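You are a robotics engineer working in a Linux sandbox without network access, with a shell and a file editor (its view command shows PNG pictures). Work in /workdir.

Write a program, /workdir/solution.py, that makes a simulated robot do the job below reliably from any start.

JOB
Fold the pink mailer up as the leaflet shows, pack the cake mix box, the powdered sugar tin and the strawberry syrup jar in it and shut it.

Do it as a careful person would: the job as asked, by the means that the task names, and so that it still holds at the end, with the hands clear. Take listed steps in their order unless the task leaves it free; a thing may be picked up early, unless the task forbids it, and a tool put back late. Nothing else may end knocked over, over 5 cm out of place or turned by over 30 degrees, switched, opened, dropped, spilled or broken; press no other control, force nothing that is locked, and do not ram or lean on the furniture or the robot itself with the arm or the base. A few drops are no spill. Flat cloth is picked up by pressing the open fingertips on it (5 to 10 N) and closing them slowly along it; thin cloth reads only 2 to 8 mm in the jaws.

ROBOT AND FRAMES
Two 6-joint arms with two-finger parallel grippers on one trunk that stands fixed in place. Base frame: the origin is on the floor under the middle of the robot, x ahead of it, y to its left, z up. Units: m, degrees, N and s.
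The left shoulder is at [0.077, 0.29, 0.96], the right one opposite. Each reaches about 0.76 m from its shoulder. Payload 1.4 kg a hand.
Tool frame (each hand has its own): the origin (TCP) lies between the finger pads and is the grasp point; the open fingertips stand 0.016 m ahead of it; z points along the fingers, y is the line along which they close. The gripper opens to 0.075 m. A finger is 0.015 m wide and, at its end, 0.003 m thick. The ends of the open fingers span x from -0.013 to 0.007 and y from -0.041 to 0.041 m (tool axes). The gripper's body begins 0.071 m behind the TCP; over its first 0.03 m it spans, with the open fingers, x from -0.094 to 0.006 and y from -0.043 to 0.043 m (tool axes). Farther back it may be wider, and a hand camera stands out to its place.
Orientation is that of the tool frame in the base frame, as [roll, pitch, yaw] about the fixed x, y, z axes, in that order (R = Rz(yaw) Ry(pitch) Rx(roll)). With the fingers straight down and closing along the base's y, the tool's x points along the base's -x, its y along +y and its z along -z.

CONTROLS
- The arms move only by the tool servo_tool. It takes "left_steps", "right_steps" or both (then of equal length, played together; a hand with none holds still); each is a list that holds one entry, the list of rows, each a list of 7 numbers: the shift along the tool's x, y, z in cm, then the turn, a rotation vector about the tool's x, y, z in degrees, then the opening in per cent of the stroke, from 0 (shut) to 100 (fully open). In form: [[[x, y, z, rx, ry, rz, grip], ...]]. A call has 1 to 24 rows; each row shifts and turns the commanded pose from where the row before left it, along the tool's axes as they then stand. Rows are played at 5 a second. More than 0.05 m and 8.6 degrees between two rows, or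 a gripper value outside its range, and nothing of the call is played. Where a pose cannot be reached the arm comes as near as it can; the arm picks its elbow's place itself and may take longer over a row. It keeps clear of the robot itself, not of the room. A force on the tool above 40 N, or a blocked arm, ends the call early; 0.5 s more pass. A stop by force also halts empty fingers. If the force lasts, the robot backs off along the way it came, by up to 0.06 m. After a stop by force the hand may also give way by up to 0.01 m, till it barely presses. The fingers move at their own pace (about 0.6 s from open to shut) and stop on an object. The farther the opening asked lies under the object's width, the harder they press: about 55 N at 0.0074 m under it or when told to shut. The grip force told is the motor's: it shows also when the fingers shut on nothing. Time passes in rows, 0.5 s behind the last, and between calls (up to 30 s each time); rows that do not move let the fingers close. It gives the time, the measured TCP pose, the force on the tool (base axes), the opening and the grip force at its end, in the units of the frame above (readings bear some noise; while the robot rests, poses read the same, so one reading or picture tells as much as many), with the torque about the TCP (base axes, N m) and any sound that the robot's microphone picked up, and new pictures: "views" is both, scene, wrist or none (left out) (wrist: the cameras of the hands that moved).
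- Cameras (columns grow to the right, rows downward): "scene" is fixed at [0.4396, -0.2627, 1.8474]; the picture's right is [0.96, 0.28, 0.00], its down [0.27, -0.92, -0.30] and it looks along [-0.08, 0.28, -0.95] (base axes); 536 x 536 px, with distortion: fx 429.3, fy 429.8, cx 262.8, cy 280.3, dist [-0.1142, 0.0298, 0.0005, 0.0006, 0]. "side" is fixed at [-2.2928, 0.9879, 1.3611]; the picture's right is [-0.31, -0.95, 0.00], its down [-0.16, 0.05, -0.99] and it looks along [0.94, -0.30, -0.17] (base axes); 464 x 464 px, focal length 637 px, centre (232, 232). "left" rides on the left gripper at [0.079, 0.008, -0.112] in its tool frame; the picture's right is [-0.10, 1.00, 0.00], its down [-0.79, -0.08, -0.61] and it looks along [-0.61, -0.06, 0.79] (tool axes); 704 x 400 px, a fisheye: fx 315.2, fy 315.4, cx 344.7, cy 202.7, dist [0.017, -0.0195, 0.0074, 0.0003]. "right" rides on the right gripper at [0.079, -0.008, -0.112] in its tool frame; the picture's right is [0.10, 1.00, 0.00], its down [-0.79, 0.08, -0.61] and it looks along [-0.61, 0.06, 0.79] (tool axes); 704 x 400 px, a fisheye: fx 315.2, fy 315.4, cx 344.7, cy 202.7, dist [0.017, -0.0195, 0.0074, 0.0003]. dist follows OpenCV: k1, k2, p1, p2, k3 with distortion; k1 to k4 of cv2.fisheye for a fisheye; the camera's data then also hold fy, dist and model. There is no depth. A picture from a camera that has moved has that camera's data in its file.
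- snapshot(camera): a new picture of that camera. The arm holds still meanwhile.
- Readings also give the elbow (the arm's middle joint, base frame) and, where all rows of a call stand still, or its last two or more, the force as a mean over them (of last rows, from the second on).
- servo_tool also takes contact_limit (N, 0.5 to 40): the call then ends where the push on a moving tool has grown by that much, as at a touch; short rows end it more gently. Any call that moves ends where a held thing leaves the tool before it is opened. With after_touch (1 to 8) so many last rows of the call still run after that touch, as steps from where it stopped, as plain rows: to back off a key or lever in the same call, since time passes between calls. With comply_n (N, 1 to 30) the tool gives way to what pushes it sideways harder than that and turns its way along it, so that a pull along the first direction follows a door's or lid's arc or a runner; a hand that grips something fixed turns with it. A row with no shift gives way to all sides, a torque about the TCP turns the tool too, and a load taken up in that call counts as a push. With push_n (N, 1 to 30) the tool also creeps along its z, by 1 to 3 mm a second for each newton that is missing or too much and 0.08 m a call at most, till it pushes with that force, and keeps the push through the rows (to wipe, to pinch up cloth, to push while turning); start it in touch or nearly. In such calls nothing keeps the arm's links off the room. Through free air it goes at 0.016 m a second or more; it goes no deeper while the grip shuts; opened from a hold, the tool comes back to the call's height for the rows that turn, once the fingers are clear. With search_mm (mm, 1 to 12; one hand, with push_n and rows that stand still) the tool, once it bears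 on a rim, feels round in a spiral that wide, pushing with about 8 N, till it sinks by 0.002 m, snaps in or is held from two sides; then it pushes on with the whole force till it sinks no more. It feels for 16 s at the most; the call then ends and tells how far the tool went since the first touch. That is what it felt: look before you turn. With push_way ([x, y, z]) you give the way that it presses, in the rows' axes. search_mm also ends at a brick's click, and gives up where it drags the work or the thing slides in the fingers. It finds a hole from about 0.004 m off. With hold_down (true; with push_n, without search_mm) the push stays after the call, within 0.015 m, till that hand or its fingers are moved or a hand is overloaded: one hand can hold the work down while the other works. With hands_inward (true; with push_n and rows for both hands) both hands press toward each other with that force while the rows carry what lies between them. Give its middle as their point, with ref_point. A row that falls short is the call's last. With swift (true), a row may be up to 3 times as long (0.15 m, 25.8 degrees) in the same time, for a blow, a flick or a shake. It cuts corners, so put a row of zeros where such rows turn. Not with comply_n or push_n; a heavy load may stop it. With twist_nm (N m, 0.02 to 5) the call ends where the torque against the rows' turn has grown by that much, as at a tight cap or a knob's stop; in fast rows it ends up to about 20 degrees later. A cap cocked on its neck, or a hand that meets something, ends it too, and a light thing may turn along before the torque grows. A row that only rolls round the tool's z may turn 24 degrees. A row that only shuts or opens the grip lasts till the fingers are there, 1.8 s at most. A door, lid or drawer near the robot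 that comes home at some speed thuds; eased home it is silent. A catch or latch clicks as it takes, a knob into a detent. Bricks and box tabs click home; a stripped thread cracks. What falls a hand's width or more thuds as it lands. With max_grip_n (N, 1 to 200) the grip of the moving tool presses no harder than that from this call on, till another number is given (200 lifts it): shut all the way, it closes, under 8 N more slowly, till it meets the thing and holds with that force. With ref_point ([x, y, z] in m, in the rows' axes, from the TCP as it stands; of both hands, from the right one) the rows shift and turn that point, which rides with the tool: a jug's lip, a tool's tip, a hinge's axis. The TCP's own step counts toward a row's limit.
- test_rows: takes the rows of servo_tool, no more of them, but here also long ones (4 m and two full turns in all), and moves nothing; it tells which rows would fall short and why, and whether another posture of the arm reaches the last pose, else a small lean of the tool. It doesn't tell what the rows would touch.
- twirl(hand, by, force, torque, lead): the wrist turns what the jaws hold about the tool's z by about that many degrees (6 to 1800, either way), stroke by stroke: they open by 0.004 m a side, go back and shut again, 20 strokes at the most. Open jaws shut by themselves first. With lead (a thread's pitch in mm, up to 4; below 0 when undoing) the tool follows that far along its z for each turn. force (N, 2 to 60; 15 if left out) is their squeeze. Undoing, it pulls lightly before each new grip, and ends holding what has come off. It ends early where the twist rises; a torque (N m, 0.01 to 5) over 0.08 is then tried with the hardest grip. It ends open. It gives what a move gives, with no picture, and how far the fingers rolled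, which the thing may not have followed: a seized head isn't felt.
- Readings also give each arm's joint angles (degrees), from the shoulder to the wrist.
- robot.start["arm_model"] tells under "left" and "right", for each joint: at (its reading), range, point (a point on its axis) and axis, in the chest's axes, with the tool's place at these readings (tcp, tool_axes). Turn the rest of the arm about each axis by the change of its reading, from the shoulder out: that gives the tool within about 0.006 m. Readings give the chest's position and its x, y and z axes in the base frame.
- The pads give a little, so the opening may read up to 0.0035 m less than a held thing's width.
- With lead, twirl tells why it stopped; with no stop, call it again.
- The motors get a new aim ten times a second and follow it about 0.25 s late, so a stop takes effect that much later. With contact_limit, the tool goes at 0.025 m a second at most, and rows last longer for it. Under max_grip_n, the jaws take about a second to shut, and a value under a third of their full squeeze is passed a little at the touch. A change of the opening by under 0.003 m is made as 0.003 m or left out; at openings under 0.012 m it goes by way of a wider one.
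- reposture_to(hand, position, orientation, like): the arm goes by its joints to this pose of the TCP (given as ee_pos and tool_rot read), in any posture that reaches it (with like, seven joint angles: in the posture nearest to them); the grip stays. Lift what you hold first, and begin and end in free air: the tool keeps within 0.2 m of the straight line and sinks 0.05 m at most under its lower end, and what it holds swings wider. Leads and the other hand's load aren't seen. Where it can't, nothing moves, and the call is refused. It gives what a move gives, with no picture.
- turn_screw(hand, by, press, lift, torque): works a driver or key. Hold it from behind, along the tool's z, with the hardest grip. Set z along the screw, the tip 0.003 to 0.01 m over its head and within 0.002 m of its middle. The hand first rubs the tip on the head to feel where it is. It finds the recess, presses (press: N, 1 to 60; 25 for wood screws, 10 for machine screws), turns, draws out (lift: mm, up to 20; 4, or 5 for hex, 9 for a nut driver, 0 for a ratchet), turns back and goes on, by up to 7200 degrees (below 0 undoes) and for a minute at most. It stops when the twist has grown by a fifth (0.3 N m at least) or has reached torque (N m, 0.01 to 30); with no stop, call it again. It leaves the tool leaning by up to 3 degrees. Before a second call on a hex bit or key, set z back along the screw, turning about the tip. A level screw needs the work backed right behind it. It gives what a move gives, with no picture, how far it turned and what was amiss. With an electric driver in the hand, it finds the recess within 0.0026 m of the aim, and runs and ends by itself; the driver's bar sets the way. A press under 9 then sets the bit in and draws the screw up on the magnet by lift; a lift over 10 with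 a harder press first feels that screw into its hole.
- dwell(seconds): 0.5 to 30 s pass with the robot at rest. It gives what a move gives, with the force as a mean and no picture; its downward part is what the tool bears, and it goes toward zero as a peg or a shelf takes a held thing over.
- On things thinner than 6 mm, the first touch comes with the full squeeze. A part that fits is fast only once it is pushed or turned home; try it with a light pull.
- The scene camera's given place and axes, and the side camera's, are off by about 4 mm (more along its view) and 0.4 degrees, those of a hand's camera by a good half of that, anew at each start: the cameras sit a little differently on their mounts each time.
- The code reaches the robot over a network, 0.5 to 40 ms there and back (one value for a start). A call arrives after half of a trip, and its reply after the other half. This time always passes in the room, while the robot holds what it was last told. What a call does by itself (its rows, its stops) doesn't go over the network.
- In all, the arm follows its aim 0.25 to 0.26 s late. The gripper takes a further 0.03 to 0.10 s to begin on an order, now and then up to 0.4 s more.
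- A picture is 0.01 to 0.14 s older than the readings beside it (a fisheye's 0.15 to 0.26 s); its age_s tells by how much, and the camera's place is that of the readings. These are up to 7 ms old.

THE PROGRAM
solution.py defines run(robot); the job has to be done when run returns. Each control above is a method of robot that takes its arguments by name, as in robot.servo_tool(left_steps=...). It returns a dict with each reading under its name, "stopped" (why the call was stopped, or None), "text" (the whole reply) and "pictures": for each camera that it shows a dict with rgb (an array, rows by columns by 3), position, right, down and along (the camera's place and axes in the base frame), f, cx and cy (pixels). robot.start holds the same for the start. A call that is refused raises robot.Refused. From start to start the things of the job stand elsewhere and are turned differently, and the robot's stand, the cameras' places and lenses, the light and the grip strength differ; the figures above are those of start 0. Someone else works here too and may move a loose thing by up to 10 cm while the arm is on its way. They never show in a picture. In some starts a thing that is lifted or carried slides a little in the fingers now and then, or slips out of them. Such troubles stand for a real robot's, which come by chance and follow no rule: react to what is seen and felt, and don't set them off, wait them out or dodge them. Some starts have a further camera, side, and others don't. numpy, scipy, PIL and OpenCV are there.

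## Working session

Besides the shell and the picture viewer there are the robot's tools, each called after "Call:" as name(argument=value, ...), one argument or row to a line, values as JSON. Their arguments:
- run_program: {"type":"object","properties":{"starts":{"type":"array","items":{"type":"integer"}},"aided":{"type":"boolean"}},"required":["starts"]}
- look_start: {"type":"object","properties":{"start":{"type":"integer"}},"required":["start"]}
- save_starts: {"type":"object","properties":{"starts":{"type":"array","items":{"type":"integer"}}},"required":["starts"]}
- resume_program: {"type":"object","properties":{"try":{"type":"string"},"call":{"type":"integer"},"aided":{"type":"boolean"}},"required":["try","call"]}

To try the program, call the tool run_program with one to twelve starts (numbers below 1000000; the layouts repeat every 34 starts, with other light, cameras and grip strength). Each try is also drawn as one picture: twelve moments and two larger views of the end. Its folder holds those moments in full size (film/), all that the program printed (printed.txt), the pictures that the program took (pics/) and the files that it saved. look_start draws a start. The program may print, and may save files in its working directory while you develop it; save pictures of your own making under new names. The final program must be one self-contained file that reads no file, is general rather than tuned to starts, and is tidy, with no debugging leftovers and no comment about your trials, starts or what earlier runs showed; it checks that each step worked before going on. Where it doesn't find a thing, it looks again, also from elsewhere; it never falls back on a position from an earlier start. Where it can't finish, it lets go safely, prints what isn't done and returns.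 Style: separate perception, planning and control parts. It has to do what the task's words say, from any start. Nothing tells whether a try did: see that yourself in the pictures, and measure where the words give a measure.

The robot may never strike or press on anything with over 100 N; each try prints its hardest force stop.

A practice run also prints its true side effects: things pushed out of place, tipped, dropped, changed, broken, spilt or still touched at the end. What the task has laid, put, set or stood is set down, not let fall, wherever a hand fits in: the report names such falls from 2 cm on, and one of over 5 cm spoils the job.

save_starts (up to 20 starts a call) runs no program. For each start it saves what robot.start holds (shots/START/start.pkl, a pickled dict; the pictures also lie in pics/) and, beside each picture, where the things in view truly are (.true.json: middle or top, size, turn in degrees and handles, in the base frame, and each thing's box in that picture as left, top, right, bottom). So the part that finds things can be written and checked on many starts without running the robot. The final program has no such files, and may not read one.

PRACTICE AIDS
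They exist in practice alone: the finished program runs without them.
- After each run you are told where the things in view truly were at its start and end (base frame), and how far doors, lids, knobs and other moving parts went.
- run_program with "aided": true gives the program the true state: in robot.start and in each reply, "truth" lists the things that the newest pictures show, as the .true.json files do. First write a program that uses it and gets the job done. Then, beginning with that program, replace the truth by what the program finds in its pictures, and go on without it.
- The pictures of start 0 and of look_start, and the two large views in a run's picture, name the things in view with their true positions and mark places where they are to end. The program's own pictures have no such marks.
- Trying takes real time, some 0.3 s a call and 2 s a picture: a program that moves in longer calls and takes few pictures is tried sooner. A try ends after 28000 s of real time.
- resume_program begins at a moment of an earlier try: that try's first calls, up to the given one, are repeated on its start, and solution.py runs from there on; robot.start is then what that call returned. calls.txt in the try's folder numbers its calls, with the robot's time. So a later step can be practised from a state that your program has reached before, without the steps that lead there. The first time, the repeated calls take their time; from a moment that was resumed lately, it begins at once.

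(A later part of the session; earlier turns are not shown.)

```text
truly, at the end (base frame, m): pink mailer middle [0.418, 0.092, 0.741], turned -84.0 degrees; cake mix box middle [0.419, 0.127, 0.757], turned -173.0 degrees; pink mailer inside top [0.421, 0.092, 0.743], turned -84.0 degrees; powdered sugar tin middle [0.453, 0.059, 0.757], turned 157.0 degrees; strawberry syrup jar middle [0.391, 0.05, 0.764], turned -174.0 degrees; pink mailer left lid wing middle [0.407, 0.188, 0.84], turned to 90.4 degrees (shut 90.0, open 0.0); pink mailer left wall top middle [0.406, 0.196, 0.814], turned to 93.5 degrees (shut 90.0, open 0.0); pink mailer left outer wall middle [0.405, 0.2, 0.778], turned to 89.6 degrees (shut 90.0, open 0.0); pink mailer left inner wall middle [0.406, 0.193, 0.778], turned to 85.9 degrees (shut 90.0, open 0.0); pink mailer tuck flap middle [0.371, 0.087, 0.931], turned to -10.4 degrees (shut 90.0, open 0.0); pink mailer left back ear middle [0.442, 0.2, 0.777], turned to 89.6 degrees (shut 90.0, open 0.0); pink mailer lid middle [0.437, 0.094, 0.859], turned to 46.1 degrees (shut 90.0, open 0.0); pink mailer front wall middle [0.352, 0.085, 0.778], turned to 90.2 degrees (shut 90.0, open 0.0); pink mailer back wall middle [0.484, 0.099, 0.778], turned to 90.2 degrees (shut 90.0, open 0.0)
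truly, parts that move: pink mailer back wall turns from 90 (shut) to 0 (open) degrees: -0 at the start, -0.7 to 92 on the way, 90.2 at the end; pink mailer front wall turns from 90 (shut) to 0 (open) degrees: 0 at the start, 0 to 156.2 on the way, 90.2 at the end; pink mailer left outer wall turns from 90 (shut) to 0 (open) degrees: 0 at the start, 0 to 90.4 on the way, 89.6 at the end; pink mailer left back ear turns from 90 (shut) to 0 (open) degrees: 0 at the start, 0 to 167.2 on the way, 89.6 at the end; pink mailer right outer wall turns from 90 (shut) to 0 (open) degrees: 0 at the start, 0 to 90.4 on the way, 89.7 at the end; pink mailer left wall top turns from 90 (shut) to 0 (open) degrees: 0 at the start, -0.6 to 98.2 on the way, 93.5 at the end; pink mailer left front ear turns from 90 (shut) to 0 (open) degrees: -0 at the start, -47 to 172 on the way, 89.6 at the end; pink mailer right back ear turns from 90 (shut) to 0 (open) degrees: 0 at the start, 0 to 168.3 on the way, 89.6 at the end
50 s: done with finding the things
118 s: done with creasing a side, drag, drag, pinch_lift
148 s: done with creasing a side, pinch_lift
231 s: done with raising the front wall, pinch_lift, scoop
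287 s: done with folding a back ear in, pinch_lift, scoop
336 s: done with folding a back ear in, pinch_lift, scoop
396 s: done with folding a front ear in, carry, front_ear
423 s: done with folding a front ear in, front_ear
455 s: done with raising the back wall, crank
510 s: done with rolling a side in, roll
597 s: done with rolling a side in, take_over, carry, back_ear, roll
687 s: done with packing the goods, transfer, transfer
768 s: done with packing the goods, transfer, transfer
845 s: done with packing the goods, transfer, transfer
898 s: done with folding a wing, wing
935 s: done with folding a wing, wing
1080 s: done with shutting the lid, shut, carry, shut
1080 s: done with putting the board back

start 190: the program ran to its end; ended at 1008 s after 1019 calls; force stops 0; side effects: none; picture: runs/087_start190/film.png
truly, at the start (base frame, m): pink mailer middle [0.35, 0.194, 0.741], turned -33.0 degrees; cake mix box middle [0.698, -0.182, 0.766], turned -167.0 degrees; pink mailer inside top [0.352, 0.198, 0.743], turned -33.0 degrees; powdered sugar tin middle [0.697, -0.091, 0.766], turned 178.0 degrees; strawberry syrup jar middle [0.653, -0.014, 0.773], turned -170.0 degrees; pink mailer front wall middle [0.293, 0.109, 0.741], turned to 0.0 degrees (shut 90.0, open 0.0); pink mailer left front ear middle [0.181, 0.184, 0.741], turned to -0.0 degrees (shut 90.0, open 0.0); pink mailer left outer wall middle [0.229, 0.274, 0.741], turned to 0.0 degrees (shut 90.0, open 0.0); pink mailer back wall middle [0.407, 0.28, 0.741], turned to -0.0 degrees (shut 90.0, open 0.0); pink mailer left wall top middle [0.196, 0.296, 0.741], turned to 0.0 degrees (shut 90.0, open 0.0); pink mailer right front ear middle [0.407, 0.035, 0.741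], turned to -0.0 degrees (shut 90.0, open 0.0); pink mailer right outer wall middle [0.471, 0.114, 0.741], turned to 0.0 degrees (shut 90.0, open 0.0); pink mailer left back ear middle [0.294, 0.354, 0.741], turned to 0.0 degrees (shut 90.0, open 0.0); pink mailer left inner wall middle [0.163, 0.318, 0.741], turned to 0.0 degrees (shut 90.0, open 0.0); pink mailer right wall top middle [0.504, 0.092, 0.741], turned to 0.0 degrees (shut 90.0, open 0.0); pink mailer right back ear middle [0.519, 0.205, 0.741], turned to 0.0 degrees (shut 90.0, open 0.0)
truly, at the end (base frame, m): pink mailer middle [0.393, 0.116, 0.741], turned -90.0 degrees; cake mix box middle [0.397, 0.152, 0.757], turned -180.0 degrees; pink mailer inside top [0.397, 0.116, 0.743], turned -90.0 degrees; powdered sugar tin middle [0.421, 0.081, 0.757], turned 154.0 degrees; strawberry syrup jar middle [0.364, 0.078, 0.764], turned 164.0 degrees; pink mailer left wall top middle [0.393, 0.221, 0.814], turned to 93.7 degrees (shut 90.0, open 0.0); pink mailer left front ear middle [0.356, 0.221, 0.777], turned to 89.6 degrees (shut 90.0, open 0.0); pink mailer left outer wall middle [0.393, 0.224, 0.778], turned to 89.6 degrees (shut 90.0, open 0.0); pink mailer left lid wing middle [0.393, 0.212, 0.785], turned to 92.6 degrees (shut 90.0, open 0.0); pink mailer left inner wall middle [0.393, 0.217, 0.778], turned to 85.7 degrees (shut 90.0, open 0.0); pink mailer left back ear middle [0.428, 0.221, 0.776], turned to 89.6 degrees (shut 90.0, open 0.0); pink mailer front wall middle [0.326, 0.116, 0.778], turned to 89.3 degrees (shut 90.0, open 0.0); pink mailer lid middle [0.393, 0.116, 0.812], turned to 91.0 degrees (shut 90.0, open 0.0); pink mailer tuck flap middle [0.329, 0.116, 0.777], turned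 to 88.7 degrees (shut 90.0, open 0.0); pink mailer back wall middle [0.459, 0.116, 0.778], turned to 91.0 degrees (shut 90.0, open 0.0); pink mailer right wall top middle [0.393, 0.011, 0.815], turned to 80.3 degrees (shut 90.0, open 0.0)
truly, parts that move: pink mailer front wall turns from 90 (shut) to 0 (open) degrees: 0 at the start, 0 to 156.6 on the way, 89.3 at the end; pink mailer left front ear turns from 90 (shut) to 0 (open) degrees: -0 at the start, -54.5 to 167.9 on the way, 89.6 at the end; pink mailer left outer wall turns from 90 (shut) to 0 (open) degrees: 0 at the start, 0 to 90.3 on the way, 89.6 at the end; pink mailer back wall turns from 90 (shut) to 0 (open) degrees: -0 at the start, -0.1 to 92 on the way, 91 at the end; pink mailer left wall top turns from 90 (shut) to 0 (open) degrees: 0 at the start, -0.2 to 98.2 on the way, 93.7 at the end; pink mailer right front ear turns from 90 (shut) to 0 (open) degrees: -0 at the start, -51.1 to 172 on the way, 89.6 at the end; pink mailer right outer wall turns from 90 (shut) to 0 (open) degrees: 0 at the start, 0 to 90.4 on the way, 89.7 at the end; pink mailer left back ear turns from 90 (shut) to 0 (open) degrees: 0 at the start, 0 to 163.5 on the way, 89.6 at the end
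50 s: done with finding the things
151 s: done with creasing a side, drag, drag, drag, drag, pinch_lift
178 s: done with creasing a side, pinch_lift
268 s: done with raising the front wall, pinch_lift, scoop
340 s: done with folding a back ear in, carry, pinch_lift, scoop
392 s: done with folding a back ear in, pinch_lift, scoop
445 s: done with folding a front ear in, carry, front_ear
473 s: done with folding a front ear in, front_ear
504 s: done with raising the back wall, crank
550 s: done with rolling a side in, roll
632 s: done with rolling a side in, take_over, carry, back_ear, roll
678 s: transfer broke off: stopped in row 4 (right hand): the held thing left the tool; the commanded pose is now the measured one
720 s: done with packing the goods, shove, transfer, transfer
758 s: done with packing the goods, transfer
800 s: transfer broke off: stopped in row 4 (right hand): the held thing left the tool; the commanded pose is now the measured one
843 s: done with packing the goods, shove, transfer, transfer
882 s: done with folding a wing, wing
914 s: done with folding a wing, wing
984 s: done with shutting the lid, shut
1005 s: done with putting the board back, shove

start 191: the program ran to its end; ended at 1028 s after 945 calls; force stops 0; side effects: none; picture: runs/087_start191/film.png
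truly, at the start (base frame, m): pink mailer middle [0.426, 0.128, 0.741], turned -39.0 degrees; cake mix box middle [0.564, -0.183, 0.766], turned 57.0 degrees; pink mailer inside top [0.428, 0.131, 0.743], turned -39.0 degrees; powdered sugar tin middle [0.628, -0.248, 0.766], turned 42.0 degrees; strawberry syrup jar middle [0.712, -0.273, 0.773], turned 54.0 degrees; pink mailer left front ear middle [0.257, 0.135, 0.741], turned to -0.0 degrees (shut 90.0, open 0.0); pink mailer front wall middle [0.361, 0.049, 0.741], turned to 0.0 degrees (shut 90.0, open 0.0); pink mailer left outer wall middle [0.313, 0.22, 0.741], turned to 0.0 degrees (shut 90.0, open 0.0); pink mailer left wall top middle [0.282, 0.245, 0.741], turned to 0.0 degrees (shut 90.0, open 0.0); pink mailer left inner wall middle [0.252, 0.27, 0.741], turned to 0.0 degrees (shut 90.0, open 0.0); pink mailer left back ear middle [0.385, 0.292, 0.741], turned to 0.0 degrees (shut 90.0, open 0.0); pink mailer back wall middle [0.491, 0.208, 0.741], turned to -0.0 degrees (shut 90.0, open 0.0); pink mailer right front ear middle [0.467, -0.036, 0.741], turned to -0.0 degrees (shut 90.0, open 0.0); pink mailer right outer wall middle [0.539, 0.037, 0.741], turned to 0.0 degrees (shut 90.0, open 0.0); pink mailer right wall top middle [0.569, 0.012, 0.741], turned to 0.0 degrees (shut 90.0, open 0.0); pink mailer right back ear middle [0.595, 0.122, 0.741], turned to 0.0 degrees (shut 90.0, open 0.0)
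truly, at the end (base frame, m): pink mailer middle [0.393, 0.086, 0.741], turned -91.0 degrees; cake mix box middle [0.401, 0.119, 0.757], turned -3.0 degrees; pink mailer inside top [0.397, 0.086, 0.743], turned -91.0 degrees; powdered sugar tin middle [0.417, 0.045, 0.757], turned -13.0 degrees; strawberry syrup jar middle [0.356, 0.05, 0.764], turned 96.0 degrees; pink mailer left wall top middle [0.395, 0.191, 0.814], turned to 91.4 degrees (shut 90.0, open 0.0); pink mailer left front ear middle [0.358, 0.192, 0.777], turned to 89.6 degrees (shut 90.0, open 0.0); pink mailer left outer wall middle [0.395, 0.194, 0.778], turned to 89.6 degrees (shut 90.0, open 0.0); pink mailer left lid wing middle [0.395, 0.182, 0.785], turned to 91.3 degrees (shut 90.0, open 0.0); pink mailer left inner wall middle [0.395, 0.187, 0.778], turned to 88.1 degrees (shut 90.0, open 0.0); pink mailer left back ear middle [0.43, 0.19, 0.776], turned to 89.6 degrees (shut 90.0, open 0.0); pink mailer front wall middle [0.326, 0.087, 0.778], turned to 89.3 degrees (shut 90.0, open 0.0); pink mailer tuck flap middle [0.329, 0.087, 0.777], turned to 88.7 degrees (shut 90.0, open 0.0); pink mailer lid middle [0.393, 0.086, 0.812], turned to 91.0 degrees (shut 90.0, open 0.0); dish towel middle [0.129, 0.692, 0.769], its own corners [[0.254, 0.71, 0.741], [0.104, 0.664, 0.741], [0.032, 0.575, 0.747], [0.205, 0.756, 0.786]], 16% lying open; pink mailer back wall middle [0.459, 0.085, 0.778], turned to 91.0 degrees (shut 90.0, open 0.0)
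truly, parts that move: pink mailer left front ear turns from 90 (shut) to 0 (open) degrees: -0 at the start, -59.9 to 172 on the way, 89.6 at the end; pink mailer front wall turns from 90 (shut) to 0 (open) degrees: 0 at the start, 0 to 159.3 on the way, 89.3 at the end; pink mailer left outer wall turns from 90 (shut) to 0 (open) degrees: 0 at the start, -0.1 to 90.4 on the way, 89.6 at the end; pink mailer left wall top turns from 90 (shut) to 0 (open) degrees: 0 at the start, -2.2 to 98.1 on the way, 91.4 at the end; pink mailer left inner wall turns from 90 (shut) to 0 (open) degrees: 0 at the start, 0 to 106.8 on the way, 88.1 at the end; pink mailer left back ear turns from 90 (shut) to 0 (open) degrees: 0 at the start, 0 to 165.1 on the way, 89.6 at the end; pink mailer back wall turns from 90 (shut) to 0 (open) degrees: -0 at the start, -0.1 to 92 on the way, 91 at the end; pink mailer right front ear turns from 90 (shut) to 0 (open) degrees: -0 at the start, -59.9 to 170.1 on the way, 89.6 at the end
50 s: done with finding the things
113 s: done with creasing a side, drag, drag, pinch_lift
141 s: done with creasing a side, pinch_lift
225 s: done with raising the front wall, pinch_lift, scoop
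304 s: done with folding a back ear in, carry, pinch_lift, scoop
358 s: done with folding a back ear in, pinch_lift, scoop
395 s: done with folding a front ear in, front_ear
425 s: done with folding a front ear in, front_ear
468 s: done with raising the back wall, crank
522 s: done with rolling a side in, roll
605 s: done with rolling a side in, take_over, carry, back_ear, roll
640 s: done with packing the goods, transfer
676 s: done with packing the goods, transfer
739 s: done with packing the goods, transfer, transfer
789 s: done with folding a wing, wing
819 s: done with folding a wing, wing
902 s: carry broke off: no free route for the arms
1024 s: done with shutting the lid, shut, carry, carry, shut
1024 s: done with putting the board back

start 192: the program ran to its end; ended at 829 s after 830 calls; force stops 0; side effects: none; picture: runs/087_start192/film.png
truly, at the start (base frame, m): pink mailer middle [0.404, 0.204, 0.741], turned -93.0 degrees; cake mix box middle [0.551, -0.144, 0.766], turned 13.0 degrees; pink mailer inside top [0.408, 0.204, 0.743], turned -93.0 degrees; powdered sugar tin middle [0.552, -0.235, 0.766], turned -2.0 degrees; strawberry syrup jar middle [0.596, -0.311, 0.773], turned 10.0 degrees; pink mailer right front ear middle [0.295, 0.075, 0.741], turned to -0.0 degrees (shut 90.0, open 0.0); pink mailer right outer wall middle [0.396, 0.06, 0.741], turned to 0.0 degrees (shut 90.0, open 0.0); pink mailer right wall top middle [0.394, 0.02, 0.741], turned to 0.0 degrees (shut 90.0, open 0.0); pink mailer front wall middle [0.301, 0.21, 0.741], turned to 0.0 degrees (shut 90.0, open 0.0); pink mailer right inner wall middle [0.392, -0.019, 0.741], turned to 0.0 degrees (shut 90.0, open 0.0); pink mailer right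 back ear middle [0.498, 0.064, 0.741], turned to 0.0 degrees (shut 90.0, open 0.0); pink mailer back wall middle [0.507, 0.199, 0.741], turned to -0.0 degrees (shut 90.0, open 0.0); pink mailer left front ear middle [0.31, 0.345, 0.741], turned to -0.0 degrees (shut 90.0, open 0.0); pink mailer left outer wall middle [0.412, 0.349, 0.741], turned to 0.0 degrees (shut 90.0, open 0.0); small goods board middle [0.566, -0.227, 0.746], turned 10.0 degrees; pink mailer right lid wing middle [0.602, 0.069, 0.741], turned to 0.0 degrees (shut 90.0, open 0.0)
truly, at the end (base frame, m): pink mailer middle [0.374, 0.015, 0.741], turned -133.0 degrees; cake mix box middle [0.4, 0.044, 0.757], turned -41.0 degrees; pink mailer inside top [0.377, 0.012, 0.743], turned -133.0 degrees; powdered sugar tin middle [0.369, -0.03, 0.757], turned -51.0 degrees; strawberry syrup jar middle [0.322, 0.011, 0.764], turned -39.0 degrees; pink mailer right lid wing middle [0.315, -0.064, 0.859], turned to 86.7 degrees (shut 90.0, open 0.0); pink mailer tuck flap middle [0.354, 0.034, 0.936], turned to 49.6 degrees (shut 90.0, open 0.0); pink mailer right wall top middle [0.302, -0.062, 0.815], turned to 81.1 degrees (shut 90.0, open 0.0); pink mailer right back ear middle [0.329, -0.087, 0.777], turned to 89.6 degrees (shut 90.0, open 0.0); pink mailer left front ear middle [0.42, 0.116, 0.777], turned to 89.6 degrees (shut 90.0, open 0.0); pink mailer left lid wing middle [0.449, 0.079, 0.859], turned to 88.6 degrees (shut 90.0, open 0.0); pink mailer right outer wall middle [0.3, -0.064, 0.778], turned to 89.7 degrees (shut 90.0, open 0.0); pink mailer left wall top middle [0.446, 0.092, 0.814], turned to 93.6 degrees (shut 90.0, open 0.0); pink mailer right inner wall middle [0.305, -0.059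, 0.78], turned to 98.3 degrees (shut 90.0, open 0.0); pink mailer front wall middle [0.326, 0.06, 0.778], turned to 89.9 degrees (shut 90.0, open 0.0); pink mailer left outer wall middle [0.449, 0.094, 0.778], turned to 89.6 degrees (shut 90.0, open 0.0)
truly, parts that move: pink mailer right front ear turns from 90 (shut) to 0 (open) degrees: -0 at the start, -46 to 172 on the way, 89.6 at the end; pink mailer right outer wall turns from 90 (shut) to 0 (open) degrees: 0 at the start, 0 to 90.4 on the way, 89.7 at the end; pink mailer right wall top turns from 90 (shut) to 0 (open) degrees: 0 at the start, -0.3 to 83.8 on the way, 81.1 at the end; pink mailer front wall turns from 90 (shut) to 0 (open) degrees: 0 at the start, 0 to 153.2 on the way, 89.9 at the end; pink mailer right inner wall turns from 90 (shut) to 0 (open) degrees: 0 at the start, 0 to 122.1 on the way, 98.3 at the end; pink mailer right back ear turns from 90 (shut) to 0 (open) degrees: 0 at the start, 0 to 172 on the way, 89.6 at the end; pink mailer back wall turns from 90 (shut) to 0 (open) degrees: -0 at the start, -0 to 92 on the way, 91 at the end; pink mailer left front ear turns from 90 (shut) to 0 (open) degrees: -0 at the start, -46 to 167.9 on the way, 89.6 at the end
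52 s: done with finding the things
80 s: done with creasing a side, pinch_lift
108 s: done with creasing a side, pinch_lift
182 s: done with raising the front wall, pinch_lift, scoop
262 s: done with folding a back ear in, carry, pinch_lift, scoop
313 s: done with folding a back ear in, pinch_lift, scoop
347 s: done with folding a front ear in, front_ear
379 s: done with folding a front ear in, front_ear
410 s: done with raising the back wall, crank
456 s: done with rolling a side in, roll
540 s: done with rolling a side in, take_over, carry, back_ear, roll
580 s: done with packing the goods, transfer
615 s: done with packing the goods, transfer
650 s: done with packing the goods, transfer
693 s: done with folding a wing, wing
736 s: done with folding a wing, wing
822 s: done with shutting the lid, shut
822 s: done with putting the board back

start 196: the program ran to its end; ended at 850 s after 850 calls; force stops 0; side effects: none; picture: runs/087_start196/film.png
truly, at the start (base frame, m): pink mailer middle [0.354, 0.222, 0.741], turned -105.0 degrees; cake mix box middle [0.478, -0.144, 0.766], turned -5.0 degrees; pink mailer inside top [0.357, 0.221, 0.743], turned -105.0 degrees; powdered sugar tin middle [0.451, -0.231, 0.766], turned -20.0 degrees; strawberry syrup jar middle [0.47, -0.318, 0.773], turned -8.0 degrees; pink mailer right outer wall middle [0.316, 0.082, 0.741], turned to 0.0 degrees (shut 90.0, open 0.0); pink mailer right front ear middle [0.22, 0.118, 0.741], turned to -0.0 degrees (shut 90.0, open 0.0); pink mailer right wall top middle [0.305, 0.044, 0.741], turned to 0.0 degrees (shut 90.0, open 0.0); pink mailer front wall middle [0.254, 0.249, 0.741], turned to 0.0 degrees (shut 90.0, open 0.0); pink mailer right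 back ear middle [0.416, 0.065, 0.741], turned to 0.0 degrees (shut 90.0, open 0.0); pink mailer right inner wall middle [0.295, 0.006, 0.741], turned to 0.0 degrees (shut 90.0, open 0.0); pink mailer back wall middle [0.453, 0.195, 0.741], turned to -0.0 degrees (shut 90.0, open 0.0); small goods board middle [0.467, -0.229, 0.746], turned -8.0 degrees; pink mailer right lid wing middle [0.519, 0.048, 0.741], turned to 0.0 degrees (shut 90.0, open 0.0); pink mailer left outer wall middle [0.391, 0.362, 0.741], turned to 0.0 degrees (shut 90.0, open 0.0); pink mailer left front ear middle [0.291, 0.379, 0.741], turned to -0.0 degrees (shut 90.0, open 0.0)
truly, at the end (base frame, m): pink mailer middle [0.366, 0.125, 0.741], turned -88.0 degrees; cake mix box middle [0.369, 0.156, 0.757], turned 2.0 degrees; pink mailer inside top [0.37, 0.125, 0.743], turned -88.0 degrees; powdered sugar tin middle [0.399, 0.095, 0.757], turned 50.0 degrees; strawberry syrup jar middle [0.336, 0.086, 0.764], turned 102.0 degrees; pink mailer left wall top middle [0.362, 0.23, 0.815], turned to 89.9 degrees (shut 90.0, open 0.0); pink mailer left front ear middle [0.326, 0.228, 0.777], turned to 89.6 degrees (shut 90.0, open 0.0); pink mailer left outer wall middle [0.362, 0.233, 0.778], turned to 89.6 degrees (shut 90.0, open 0.0); pink mailer left lid wing middle [0.363, 0.222, 0.785], turned to 89.2 degrees (shut 90.0, open 0.0); pink mailer left inner wall middle [0.363, 0.226, 0.779], turned to 89.5 degrees (shut 90.0, open 0.0); pink mailer left back ear middle [0.398, 0.231, 0.776], turned to 89.6 degrees (shut 90.0, open 0.0); pink mailer lid middle [0.367, 0.125, 0.812], turned to 90.9 degrees (shut 90.0, open 0.0); pink mailer front wall middle [0.3, 0.122, 0.778], turned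 to 89.3 degrees (shut 90.0, open 0.0); pink mailer tuck flap middle [0.303, 0.122, 0.777], turned to 88.7 degrees (shut 90.0, open 0.0); small goods board middle [0.467, -0.229, 0.746], turned -8.0 degrees; pink mailer back wall middle [0.432, 0.127, 0.778], turned to 91.0 degrees (shut 90.0, open 0.0)
truly, parts that move: pink mailer right outer wall turns from 90 (shut) to 0 (open) degrees: 0 at the start, 0 to 90.3 on the way, 89.7 at the end; pink mailer right front ear turns from 90 (shut) to 0 (open) degrees: -0 at the start, -35.8 to 171.7 on the way, 89.6 at the end; pink mailer right wall top turns from 90 (shut) to 0 (open) degrees: 0 at the start, -1.2 to 94.1 on the way, 81.4 at the end; pink mailer front wall turns from 90 (shut) to 0 (open) degrees: 0 at the start, 0 to 152.5 on the way, 89.3 at the end; pink mailer right back ear turns from 90 (shut) to 0 (open) degrees: 0 at the start, 0 to 164.9 on the way, 89.6 at the end; pink mailer right inner wall turns from 90 (shut) to 0 (open) degrees: 0 at the start, 0 to 109.9 on the way, 98 at the end; pink mailer back wall turns from 90 (shut) to 0 (open) degrees: -0 at the start, -0.2 to 92 on the way, 91 at the end; pink mailer right lid wing turns from 90 (shut) to 0 (open) degrees: 0 at the start, 0 to 171.5 on the way, 90.2 at the end
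51 s: done with finding the things
82 s: done with creasing a side, pinch_lift
112 s: done with creasing a side, pinch_lift
192 s: done with raising the front wall, pinch_lift, scoop
272 s: done with folding a back ear in, carry, pinch_lift, scoop
321 s: done with folding a back ear in, pinch_lift, scoop
354 s: done with folding a front ear in, front_ear
385 s: done with folding a front ear in, front_ear
439 s: done with raising the back wall, carry, crank
492 s: done with rolling a side in, roll
576 s: done with rolling a side in, take_over, carry, back_ear, roll
628 s: done with packing the goods, transfer
669 s: done with packing the goods, transfer
704 s: done with packing the goods, transfer
744 s: done with folding a wing, wing
776 s: done with folding a wing, wing
844 s: done with shutting the lid, shut
844 s: done with putting the board back

start 197: the program ran to its end; ended at 472 s after 454 calls; force stops 1, the hardest at 53 N; side effects: none; picture: runs/087_start197/film.png
truly, at the start (base frame, m): pink mailer middle [0.422, 0.249, 0.741], turned -120.0 degrees; cake mix box middle [0.392, -0.156, 0.766], turned 32.0 degrees; pink mailer inside top [0.425, 0.247, 0.743], turned -120.0 degrees; powdered sugar tin middle [0.423, -0.242, 0.766], turned 17.0 degrees; strawberry syrup jar middle [0.489, -0.301, 0.773], turned 29.0 degrees; pink mailer right outer wall middle [0.349, 0.124, 0.741], turned to 0.0 degrees (shut 90.0, open 0.0); pink mailer right front ear middle [0.266, 0.183, 0.741], turned to -0.0 degrees (shut 90.0, open 0.0); pink mailer right wall top middle [0.329, 0.089, 0.741], turned to 0.0 degrees (shut 90.0, open 0.0); pink mailer front wall middle [0.333, 0.301, 0.741], turned to 0.0 degrees (shut 90.0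, open 0.0); pink mailer right inner wall middle [0.31, 0.055, 0.741], turned to 0.0 degrees (shut 90.0, open 0.0); pink mailer right back ear middle [0.442, 0.082, 0.741], turned to 0.0 degrees (shut 90.0, open 0.0); pink mailer back wall middle [0.511, 0.198, 0.741], turned to -0.0 degrees (shut 90.0, open 0.0); small goods board middle [0.433, -0.231, 0.746], turned 29.0 degrees; pink mailer left front ear middle [0.401, 0.417, 0.741], turned to -0.0 degrees (shut 90.0, open 0.0); pink mailer left outer wall middle [0.494, 0.375, 0.741], turned to 0.0 degrees (shut 90.0, open 0.0); pink mailer right lid wing middle [0.537, 0.039, 0.741], turned to 0.0 degrees (shut 90.0, open 0.0)
truly, at the end (base frame, m): pink mailer middle [0.382, 0.202, 0.763], turned -115.0 degrees; cake mix box middle [0.392, -0.156, 0.766], turned 32.0 degrees; pink mailer inside top [0.386, 0.2, 0.763], turned -115.0 degrees; powdered sugar tin middle [0.423, -0.242, 0.766], turned 17.0 degrees; strawberry syrup jar middle [0.489, -0.301, 0.773], turned 29.0 degrees; pink mailer left front ear middle [0.404, 0.306, 0.809], turned to 91.6 degrees (shut 90.0, open 0.0); pink mailer front wall middle [0.335, 0.224, 0.819], turned to 88.8 degrees (shut 90.0, open 0.0); pink mailer left outer wall middle [0.443, 0.334, 0.763], turned to 0.5 degrees (shut 90.0, open 0.0); pink mailer left wall top middle [0.46, 0.37, 0.764], turned to -1.0 degrees (shut 90.0, open 0.0); pink mailer left inner wall middle [0.478, 0.403, 0.772], turned to 15.4 degrees (shut 90.0, open 0.0); pink mailer right front ear middle [0.317, 0.117, 0.809], turned to 91.2 degrees (shut 90.0, open 0.0); small goods board middle [0.433, -0.231, 0.746], turned 29.0 degrees; pink mailer left back ear middle [0.517, 0.261, 0.772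], turned to 81.2 degrees (shut 90.0, open 0.0); pink mailer right outer wall middle [0.321, 0.07, 0.763], turned to 0.1 degrees (shut 90.0, open 0.0); pink mailer back wall middle [0.473, 0.16, 0.743], turned to 19.8 degrees (shut 90.0, open 0.0); pink mailer right wall top middle [0.305, 0.034, 0.763], turned to -0.5 degrees (shut 90.0, open 0.0)
truly, parts that move: pink mailer right outer wall turns from 90 (shut) to 0 (open) degrees: 0 at the start, 0 to 0.1 on the way, 0.1 at the end; pink mailer right front ear turns from 90 (shut) to 0 (open) degrees: -0 at the start, -37.7 to 172 on the way, 91.2 at the end; pink mailer right wall top turns from 90 (shut) to 0 (open) degrees: 0 at the start, -0.5 to 5.1 on the way, -0.5 at the end; pink mailer front wall turns from 90 (shut) to 0 (open) degrees: 0 at the start, 0 to 153.9 on the way, 88.8 at the end; pink mailer right inner wall turns from 90 (shut) to 0 (open) degrees: 0 at the start, 0 to 44.2 on the way, 17.4 at the end; pink mailer right back ear turns from 90 (shut) to 0 (open) degrees: 0 at the start, 0 to 168.6 on the way, 89.2 at the end; pink mailer back wall turns from 90 (shut) to 0 (open) degrees: -0 at the start, -0.1 to 62.7 on the way, 19.8 at the end; pink mailer left front ear turns from 90 (shut) to 0 (open) degrees: -0 at the start, -37.7 to 172 on the way, 91.6 at the end
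49 s: done with finding the things
76 s: done with creasing a side, pinch_lift
106 s: done with creasing a side, pinch_lift
235 s: done with raising the front wall, pinch_lift, scoop, scoop
314 s: done with folding a back ear in, carry, pinch_lift, scoop
361 s: done with folding a back ear in, pinch_lift, scoop
394 s: done with folding a front ear in, front_ear
426 s: done with folding a front ear in, front_ear
Stopped: stopped in row 19 (left hand): the force on the tool passed its limit at 53 N (the readings are from after the stop); the commanded pose is now the measured one. Not done: raising the back wall, rolling a side in, packing the goods, folding a wing, shutting the lid, putting the board back

start 199: the program ran to its end; ended at 877 s after 875 calls; force stops 0; side effects: none; picture: runs/087_start199/film.png
truly, at the start (base frame, m): pink mailer middle [0.373, -0.021, 0.741], turned -95.0 degrees; cake mix box middle [0.547, -0.507, 0.766], turned -116.0 degrees; pink mailer inside top [0.377, -0.021, 0.743], turned -95.0 degrees; powdered sugar tin middle [0.475, -0.45, 0.766], turned -131.0 degrees; strawberry syrup jar middle [0.388, -0.436, 0.773], turned -119.0 degrees; pink mailer front wall middle [0.271, -0.012, 0.741], turned to 0.0 degrees (shut 90.0, open 0.0); pink mailer right front ear middle [0.261, -0.147, 0.741], turned to -0.0 degrees (shut 90.0, open 0.0); pink mailer left front ear middle [0.283, 0.122, 0.741], turned to -0.0 degrees (shut 90.0, open 0.0); pink mailer right inner wall middle [0.355, -0.244, 0.741], turned to 0.0 degrees (shut 90.0, open 0.0); pink mailer right outer wall middle [0.361, -0.165, 0.741], turned to 0.0 degrees (shut 90.0, open 0.0); pink mailer left outer wall middle [0.385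, 0.124, 0.741], turned to 0.0 degrees (shut 90.0, open 0.0); pink mailer right wall top middle [0.358, -0.205, 0.741], turned to 0.0 degrees (shut 90.0, open 0.0); pink mailer back wall middle [0.476, -0.029, 0.741], turned to -0.0 degrees (shut 90.0, open 0.0); pink mailer left wall top middle [0.389, 0.163, 0.741], turned to 0.0 degrees (shut 90.0, open 0.0); pink mailer right back ear middle [0.463, -0.164, 0.741], turned to 0.0 degrees (shut 90.0, open 0.0); small goods board middle [0.472, -0.466, 0.746], turned -119.0 degrees
truly, at the end (base frame, m): pink mailer middle [0.374, 0.079, 0.741], turned -91.0 degrees; cake mix box middle [0.377, 0.112, 0.757], turned -1.0 degrees; pink mailer inside top [0.378, 0.079, 0.743], turned -91.0 degrees; powdered sugar tin middle [0.399, 0.046, 0.757], turned 169.0 degrees; strawberry syrup jar middle [0.342, 0.043, 0.764], turned 180.0 degrees; pink mailer left wall top middle [0.376, 0.185, 0.814], turned to 93.5 degrees (shut 90.0, open 0.0); pink mailer left front ear middle [0.34, 0.185, 0.777], turned to 89.6 degrees (shut 90.0, open 0.0); pink mailer left outer wall middle [0.376, 0.188, 0.778], turned to 89.6 degrees (shut 90.0, open 0.0); pink mailer left lid wing middle [0.377, 0.176, 0.785], turned to 90.2 degrees (shut 90.0, open 0.0); pink mailer left inner wall middle [0.376, 0.181, 0.778], turned to 85.9 degrees (shut 90.0, open 0.0); pink mailer left back ear middle [0.412, 0.184, 0.776], turned to 89.6 degrees (shut 90.0, open 0.0); small goods board middle [0.472, -0.466, 0.746], turned -119.0 degrees; pink mailer lid middle [0.374, 0.079, 0.812], turned to 91.0 degrees (shut 90.0, open 0.0); pink mailer front wall middle [0.307, 0.081, 0.778], turned to 89.3 degrees (shut 90.0, open 0.0); pink mailer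 tuck flap middle [0.31, 0.081, 0.777], turned to 88.7 degrees (shut 90.0, open 0.0); pink mailer back wall middle [0.44, 0.078, 0.778], turned to 91.0 degrees (shut 90.0, open 0.0)
truly, parts that move: pink mailer front wall turns from 90 (shut) to 0 (open) degrees: 0 at the start, 0 to 152 on the way, 89.3 at the end; pink mailer right front ear turns from 90 (shut) to 0 (open) degrees: -0 at the start, -34.2 to 170.1 on the way, 89.6 at the end; pink mailer left front ear turns from 90 (shut) to 0 (open) degrees: -0 at the start, -34.2 to 172 on the way, 89.6 at the end; pink mailer right inner wall turns from 90 (shut) to 0 (open) degrees: 0 at the start, 0 to 110 on the way, 86.7 at the end; pink mailer right outer wall turns from 90 (shut) to 0 (open) degrees: 0 at the start, -0.1 to 90.4 on the way, 89.6 at the end; pink mailer left outer wall turns from 90 (shut) to 0 (open) degrees: 0 at the start, 0 to 90.4 on the way, 89.6 at the end; pink mailer right wall top turns from 90 (shut) to 0 (open) degrees: 0 at the start, -3.7 to 97.7 on the way, 92.7 at the end; pink mailer back wall turns from 90 (shut) to 0 (open) degrees: -0 at the start, -0.1 to 92.1 on the way, 91 at the end
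55 s: done with finding the things
83 s: done with creasing a side, pinch_lift
113 s: done with creasing a side, pinch_lift
224 s: done with raising the front wall, drag, pinch_lift, scoop
297 s: done with folding a back ear in, carry, pinch_lift, scoop
350 s: done with folding a back ear in, pinch_lift, scoop
383 s: done with folding a front ear in, front_ear
409 s: done with folding a front ear in, front_ear
443 s: done with raising the back wall, crank
505 s: done with rolling a side in, roll
586 s: done with rolling a side in, take_over, carry, back_ear, roll
618 s: done with packing the goods, transfer
652 s: done with packing the goods, transfer
713 s: done with packing the goods, transfer, transfer
766 s: done with folding a wing, wing
795 s: done with folding a wing, wing
872 s: done with shutting the lid, shut
872 s: done with putting the board back

start 201: the program ran to its end; ended at 1142 s after 1096 calls; force stops 0; side effects: none; picture: runs/087_start201/film.png
truly, at the start (base frame, m): pink mailer middle [0.301, 0.093, 0.741], turned -24.0 degrees; cake mix box middle [0.675, -0.232, 0.766], turned -126.0 degrees; pink mailer inside top [0.303, 0.097, 0.743], turned -24.0 degrees; powdered sugar tin middle [0.614, -0.164, 0.766], turned -141.0 degrees; strawberry syrup jar middle [0.531, -0.135, 0.773], turned -129.0 degrees; pink mailer back wall middle [0.343, 0.187, 0.741], turned to -0.0 degrees (shut 90.0, open 0.0); pink mailer front wall middle [0.259, -0.001, 0.741], turned to 0.0 degrees (shut 90.0, open 0.0); pink mailer right outer wall middle [0.433, 0.034, 0.741], turned to 0.0 degrees (shut 90.0, open 0.0); pink mailer right front ear middle [0.383, -0.055, 0.741], turned to -0.0 degrees (shut 90.0, open 0.0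); pink mailer right back ear middle [0.466, 0.131, 0.741], turned to 0.0 degrees (shut 90.0, open 0.0); pink mailer left outer wall middle [0.168, 0.152, 0.741], turned to 0.0 degrees (shut 90.0, open 0.0); pink mailer left back ear middle [0.219, 0.241, 0.741], turned to 0.0 degrees (shut 90.0, open 0.0); pink mailer right wall top middle [0.47, 0.018, 0.741], turned to 0.0 degrees (shut 90.0, open 0.0); pink mailer left front ear middle [0.136, 0.055, 0.741], turned to -0.0 degrees (shut 90.0, open 0.0); pink mailer lid middle [0.384, 0.28, 0.741], turned to 0.0 degrees (shut 90.0, open 0.0); pink mailer left wall top middle [0.132, 0.168, 0.741], turned to 0.0 degrees (shut 90.0, open 0.0)
truly, at the end (base frame, m): pink mailer middle [0.377, 0.099, 0.741], turned -86.0 degrees; cake mix box middle [0.381, 0.132, 0.757], turned -177.0 degrees; powdered sugar tin middle [0.406, 0.063, 0.757], turned 173.0 degrees; strawberry syrup jar middle [0.353, 0.058, 0.764], turned -175.0 degrees; pink mailer left wall top middle [0.37, 0.204, 0.814], turned to 93.0 degrees (shut 90.0, open 0.0); pink mailer left front ear middle [0.333, 0.201, 0.777], turned to 89.6 degrees (shut 90.0, open 0.0); pink mailer left outer wall middle [0.369, 0.207, 0.778], turned to 89.6 degrees (shut 90.0, open 0.0); pink mailer left lid wing middle [0.371, 0.196, 0.785], turned to 90.2 degrees (shut 90.0, open 0.0); pink mailer left inner wall middle [0.37, 0.2, 0.778], turned to 86.4 degrees (shut 90.0, open 0.0); pink mailer left back ear middle [0.405, 0.206, 0.776], turned to 89.6 degrees (shut 90.0, open 0.0); pink mailer lid middle [0.377, 0.099, 0.812], turned to 91.0 degrees (shut 90.0, open 0.0); pink mailer front wall middle [0.31, 0.094, 0.778], turned to 89.3 degrees (shut 90.0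, open 0.0); pink mailer tuck flap middle [0.313, 0.095, 0.777], turned to 88.7 degrees (shut 90.0, open 0.0); dish towel middle [0.059, 0.692, 0.769], its own corners [[0.183, 0.71, 0.741], [0.034, 0.664, 0.741], [-0.039, 0.575, 0.747], [0.134, 0.756, 0.786]], 16% lying open; pink mailer back wall middle [0.442, 0.103, 0.778], turned to 91.0 degrees (shut 90.0, open 0.0); pink mailer right wall top middle [0.384, -0.006, 0.815], turned to 80.5 degrees (shut 90.0, open 0.0)
truly, parts that move: pink mailer back wall turns from 90 (shut) to 0 (open) degrees: -0 at the start, -0 to 91.8 on the way, 91 at the end; pink mailer front wall turns from 90 (shut) to 0 (open) degrees: 0 at the start, 0 to 157.3 on the way, 89.3 at the end; pink mailer right outer wall turns from 90 (shut) to 0 (open) degrees: 0 at the start, -0.1 to 90.3 on the way, 89.7 at the end; pink mailer right front ear turns from 90 (shut) to 0 (open) degrees: -0 at the start, -52.1 to 167 on the way, 89.6 at the end; pink mailer right back ear turns from 90 (shut) to 0 (open) degrees: 0 at the start, 0 to 167.8 on the way, 89.6 at the end; pink mailer left outer wall turns from 90 (shut) to 0 (open) degrees: 0 at the start, 0 to 90.4 on the way, 89.6 at the end; pink mailer left back ear turns from 90 (shut) to 0 (open) degrees: 0 at the start, 0 to 168 on the way, 89.6 at the end; pink mailer right wall top turns from 90 (shut) to 0 (open) degrees: 0 at the start, -1.6 to 97 on the way, 80.5 at the end
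58 s: done with finding the things
144 s: done with creasing a side, shove, drag, drag, pinch_lift
174 s: done with creasing a side, pinch_lift
385 s: done with raising the front wall, pinch_lift, drag, scoop, scoop, scoop
440 s: done with folding a back ear in, pinch_lift, scoop
491 s: done with folding a back ear in, pinch_lift, scoop
618 s: done with folding a front ear in, shove, shove, carry, carry, front_ear
647 s: done with folding a front ear in, front_ear
677 s: done with raising the back wall, crank
729 s: done with rolling a side in, roll
809 s: done with rolling a side in, take_over, carry, back_ear, roll
846 s: done with packing the goods, transfer
882 s: done with packing the goods, transfer
955 s: done with packing the goods, transfer, transfer
1003 s: done with folding a wing, wing
1040 s: done with folding a wing, wing
1120 s: done with shutting the lid, shut
1140 s: done with putting the board back, shove

start 202: the program ran to its end; ended at 948 s after 925 calls; force stops 0; side effects: none; picture: runs/087_start202/film.png
truly, at the start (base frame, m): pink mailer middle [0.288, 0.105, 0.741], turned -74.0 degrees; cake mix box middle [0.575, -0.118, 0.766], turned 70.0 degrees; pink mailer inside top [0.291, 0.106, 0.743], turned -74.0 degrees; powdered sugar tin middle [0.652, -0.166, 0.766], turned 55.0 degrees; strawberry syrup jar middle [0.74, -0.171, 0.773], turned 67.0 degrees; pink mailer back wall middle [0.387, 0.133, 0.741], turned to -0.0 degrees (shut 90.0, open 0.0); pink mailer front wall middle [0.189, 0.077, 0.741], turned to 0.0 degrees (shut 90.0, open 0.0); pink mailer left outer wall middle [0.248, 0.245, 0.741], turned to 0.0 degrees (shut 90.0, open 0.0); pink mailer left back ear middle [0.349, 0.263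, 0.741], turned to 0.0 degrees (shut 90.0, open 0.0); pink mailer right outer wall middle [0.327, -0.034, 0.741], turned to 0.0 degrees (shut 90.0, open 0.0); pink mailer right back ear middle [0.422, 0.003, 0.741], turned to 0.0 degrees (shut 90.0, open 0.0); pink mailer left wall top middle [0.237, 0.283, 0.741], turned to 0.0 degrees (shut 90.0, open 0.0); pink mailer right inner wall middle [0.348, -0.11, 0.741], turned to 0.0 degrees (shut 90.0, open 0.0); pink mailer left front ear middle [0.153, 0.208, 0.741], turned to -0.0 degrees (shut 90.0, open 0.0); pink mailer lid middle [0.484, 0.161, 0.741], turned to 0.0 degrees (shut 90.0, open 0.0); pink mailer right wall top middle [0.338, -0.073, 0.741], turned to 0.0 degrees (shut 90.0, open 0.0)
truly, at the end (base frame, m): pink mailer middle [0.369, 0.099, 0.741], turned -89.0 degrees; cake mix box middle [0.368, 0.136, 0.757], turned 0.0 degrees; pink mailer inside top [0.373, 0.099, 0.743], turned -89.0 degrees; powdered sugar tin middle [0.4, 0.066, 0.757], turned 89.0 degrees; strawberry syrup jar middle [0.336, 0.063, 0.764], turned 26.0 degrees; pink mailer left wall top middle [0.368, 0.205, 0.814], turned to 93.5 degrees (shut 90.0, open 0.0); pink mailer left front ear middle [0.331, 0.204, 0.777], turned to 89.6 degrees (shut 90.0, open 0.0); pink mailer left outer wall middle [0.368, 0.208, 0.778], turned to 89.6 degrees (shut 90.0, open 0.0); pink mailer left lid wing middle [0.368, 0.196, 0.785], turned to 90.7 degrees (shut 90.0, open 0.0); pink mailer left inner wall middle [0.368, 0.201, 0.778], turned to 85.9 degrees (shut 90.0, open 0.0); pink mailer lid middle [0.369, 0.099, 0.812], turned to 90.9 degrees (shut 90.0, open 0.0); pink mailer front wall middle [0.302, 0.098, 0.778], turned to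 89.3 degrees (shut 90.0, open 0.0); pink mailer tuck flap middle [0.305, 0.099, 0.777], turned to 88.7 degrees (shut 90.0, open 0.0); pink mailer back wall middle [0.435, 0.1, 0.778], turned to 91.0 degrees (shut 90.0, open 0.0); pink mailer right wall top middle [0.371, -0.006, 0.815], turned to 80.5 degrees (shut 90.0, open 0.0); pink mailer right front ear middle [0.334, -0.006, 0.777], turned to 89.6 degrees (shut 90.0, open 0.0)
truly, parts that move: pink mailer back wall turns from 90 (shut) to 0 (open) degrees: -0 at the start, -0.1 to 92 on the way, 91 at the end; pink mailer front wall turns from 90 (shut) to 0 (open) degrees: 0 at the start, 0 to 155.8 on the way, 89.3 at the end; pink mailer left outer wall turns from 90 (shut) to 0 (open) degrees: 0 at the start, 0 to 90.3 on the way, 89.6 at the end; pink mailer left back ear turns from 90 (shut) to 0 (open) degrees: 0 at the start, 0 to 162.1 on the way, 89.6 at the end; pink mailer right outer wall turns from 90 (shut) to 0 (open) degrees: 0 at the start, -0.1 to 90.4 on the way, 89.7 at the end; pink mailer right back ear turns from 90 (shut) to 0 (open) degrees: 0 at the start, 0 to 171.2 on the way, 89.6 at the end; pink mailer left wall top turns from 90 (shut) to 0 (open) degrees: 0 at the start, -0.5 to 98.2 on the way, 93.5 at the end; pink mailer right inner wall turns from 90 (shut) to 0 (open) degrees: 0 at the start, 0 to 110.3 on the way, 98.8 at the end
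55 s: done with finding the things
88 s: done with creasing a side, pinch_lift
142 s: done with creasing a side, pinch_lift, pinch_lift
249 s: done with raising the front wall, drag, pinch_lift, scoop
303 s: done with folding a back ear in, pinch_lift, scoop
353 s: done with folding a back ear in, pinch_lift, scoop
422 s: done with folding a front ear in, carry, front_ear
451 s: done with folding a front ear in, front_ear
485 s: done with raising the back wall, crank
539 s: done with rolling a side in, roll
619 s: done with rolling a side in, take_over, carry, back_ear, roll
660 s: done with packing the goods, transfer
705 s: done with packing the goods, transfer
771 s: done with packing the goods, transfer, transfer
827 s: done with folding a wing, wing
875 s: done with folding a wing, wing
943 s: done with shutting the lid, shut
943 s: done with putting the board back

start 203: the program ran to its end; ended at 1030 s after 1079 calls; force stops 1, the hardest at 40 N; side effects: none; picture: runs/087_start203/film.png
truly, at the start (base frame, m): pink mailer middle [0.324, 0.165, 0.741], turned -49.0 degrees; cake mix box middle [0.753, -0.171, 0.766], turned -124.0 degrees; pink mailer inside top [0.327, 0.167, 0.743], turned -49.0 degrees; powdered sugar tin middle [0.691, -0.104, 0.766], turned -139.0 degrees; strawberry syrup jar middle [0.607, -0.078, 0.773], turned -127.0 degrees; pink mailer back wall middle [0.402, 0.233, 0.741], turned to -0.0 degrees (shut 90.0, open 0.0); pink mailer lid middle [0.478, 0.299, 0.741], turned to 0.0 degrees (shut 90.0, open 0.0); pink mailer left back ear middle [0.312, 0.333, 0.741], turned to 0.0 degrees (shut 90.0, open 0.0); pink mailer right back ear middle [0.49, 0.13, 0.741], turned to 0.0 degrees (shut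 90.0, open 0.0); pink mailer left outer wall middle [0.229, 0.274, 0.741], turned to 0.0 degrees (shut 90.0, open 0.0); pink mailer right outer wall middle [0.42, 0.056, 0.741], turned to 0.0 degrees (shut 90.0, open 0.0); pink mailer left lid wing middle [0.397, 0.393, 0.741], turned to 0.0 degrees (shut 90.0, open 0.0); pink mailer front wall middle [0.247, 0.097, 0.741], turned to 0.0 degrees (shut 90.0, open 0.0); pink mailer right lid wing middle [0.561, 0.206, 0.741], turned to 0.0 degrees (shut 90.0, open 0.0); pink mailer left wall top middle [0.203, 0.304, 0.741], turned to 0.0 degrees (shut 90.0, open 0.0); pink mailer right wall top middle [0.446, 0.026, 0.741], turned to 0.0 degrees (shut 90.0, open 0.0)
truly, at the end (base frame, m): pink mailer middle [0.374, 0.092, 0.741], turned -89.0 degrees; cake mix box middle [0.38, 0.121, 0.757], turned -179.0 degrees; pink mailer inside top [0.378, 0.092, 0.743], turned -89.0 degrees; powdered sugar tin middle [0.405, 0.06, 0.757], turned -150.0 degrees; strawberry syrup jar middle [0.339, 0.052, 0.764], turned -136.0 degrees; pink mailer left wall top middle [0.373, 0.197, 0.814], turned to 93.6 degrees (shut 90.0, open 0.0); pink mailer left front ear middle [0.336, 0.196, 0.777], turned to 89.6 degrees (shut 90.0, open 0.0); pink mailer left outer wall middle [0.373, 0.2, 0.778], turned to 89.6 degrees (shut 90.0, open 0.0); pink mailer left lid wing middle [0.373, 0.189, 0.785], turned to 90.3 degrees (shut 90.0, open 0.0); pink mailer left inner wall middle [0.373, 0.193, 0.778], turned to 85.8 degrees (shut 90.0, open 0.0); pink mailer left back ear middle [0.409, 0.197, 0.776], turned to 89.6 degrees (shut 90.0, open 0.0); pink mailer lid middle [0.374, 0.092, 0.812], turned to 91.0 degrees (shut 90.0, open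 0.0); pink mailer front wall middle [0.307, 0.091, 0.778], turned to 89.3 degrees (shut 90.0, open 0.0); pink mailer tuck flap middle [0.31, 0.091, 0.777], turned to 88.7 degrees (shut 90.0, open 0.0); pink mailer back wall middle [0.44, 0.092, 0.778], turned to 91.0 degrees (shut 90.0, open 0.0); dish towel middle [0.094, 0.727, 0.769], its own corners [[0.218, 0.745, 0.741], [0.069, 0.699, 0.741], [-0.003, 0.611, 0.747], [0.17, 0.791, 0.786]], 16% lying open
truly, parts that move: pink mailer back wall turns from 90 (shut) to 0 (open) degrees: -0 at the start, -0.1 to 92 on the way, 91 at the end; pink mailer lid turns from 90 (shut) to 0 (open) degrees: 0 at the start, -6.2 to 91 on the way, 91 at the end; pink mailer left back ear turns from 90 (shut) to 0 (open) degrees: 0 at the start, 0 to 168.7 on the way, 89.6 at the end; pink mailer right back ear turns from 90 (shut) to 0 (open) degrees: 0 at the start, 0 to 169.1 on the way, 89.6 at the end; pink mailer left outer wall turns from 90 (shut) to 0 (open) degrees: 0 at the start, 0 to 90.4 on the way, 89.6 at the end; pink mailer right outer wall turns from 90 (shut) to 0 (open) degrees: 0 at the start, 0 to 90.4 on the way, 89.7 at the end; pink mailer left lid wing turns from 90 (shut) to 0 (open) degrees: 0 at the start, 0 to 172 on the way, 90.3 at the end; pink mailer front wall turns from 90 (shut) to 0 (open) degrees: 0 at the start, 0 to 156.4 on the way, 89.3 at the end
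54 s: done with finding the things
120 s: done with creasing a side, drag, drag, pinch_lift
148 s: done with creasing a side, pinch_lift
252 s: done with raising the front wall, pinch_lift, pinch_lift, scoop
305 s: done with folding a back ear in, pinch_lift, scoop
356 s: done with folding a back ear in, pinch_lift, scoop
428 s: done with folding a front ear in, carry, front_ear
458 s: done with folding a front ear in, front_ear
492 s: done with raising the back wall, crank
501 s: roll broke off: stopped in row 4 (right hand): the force on the tool passed its limit at 40 N (the readings are from after the stop); the commanded pose is now the measured one
569 s: done with rolling a side in, roll, roll
653 s: done with rolling a side in, take_over, carry, back_ear, roll
723 s: done with packing the goods, transfer, transfer
764 s: done with packing the goods, transfer
858 s: done with packing the goods, shove, transfer, transfer
903 s: done with folding a wing, wing
939 s: done with folding a wing, wing
1008 s: done with shutting the lid, shut
1027 s: done with putting the board back, shove
```

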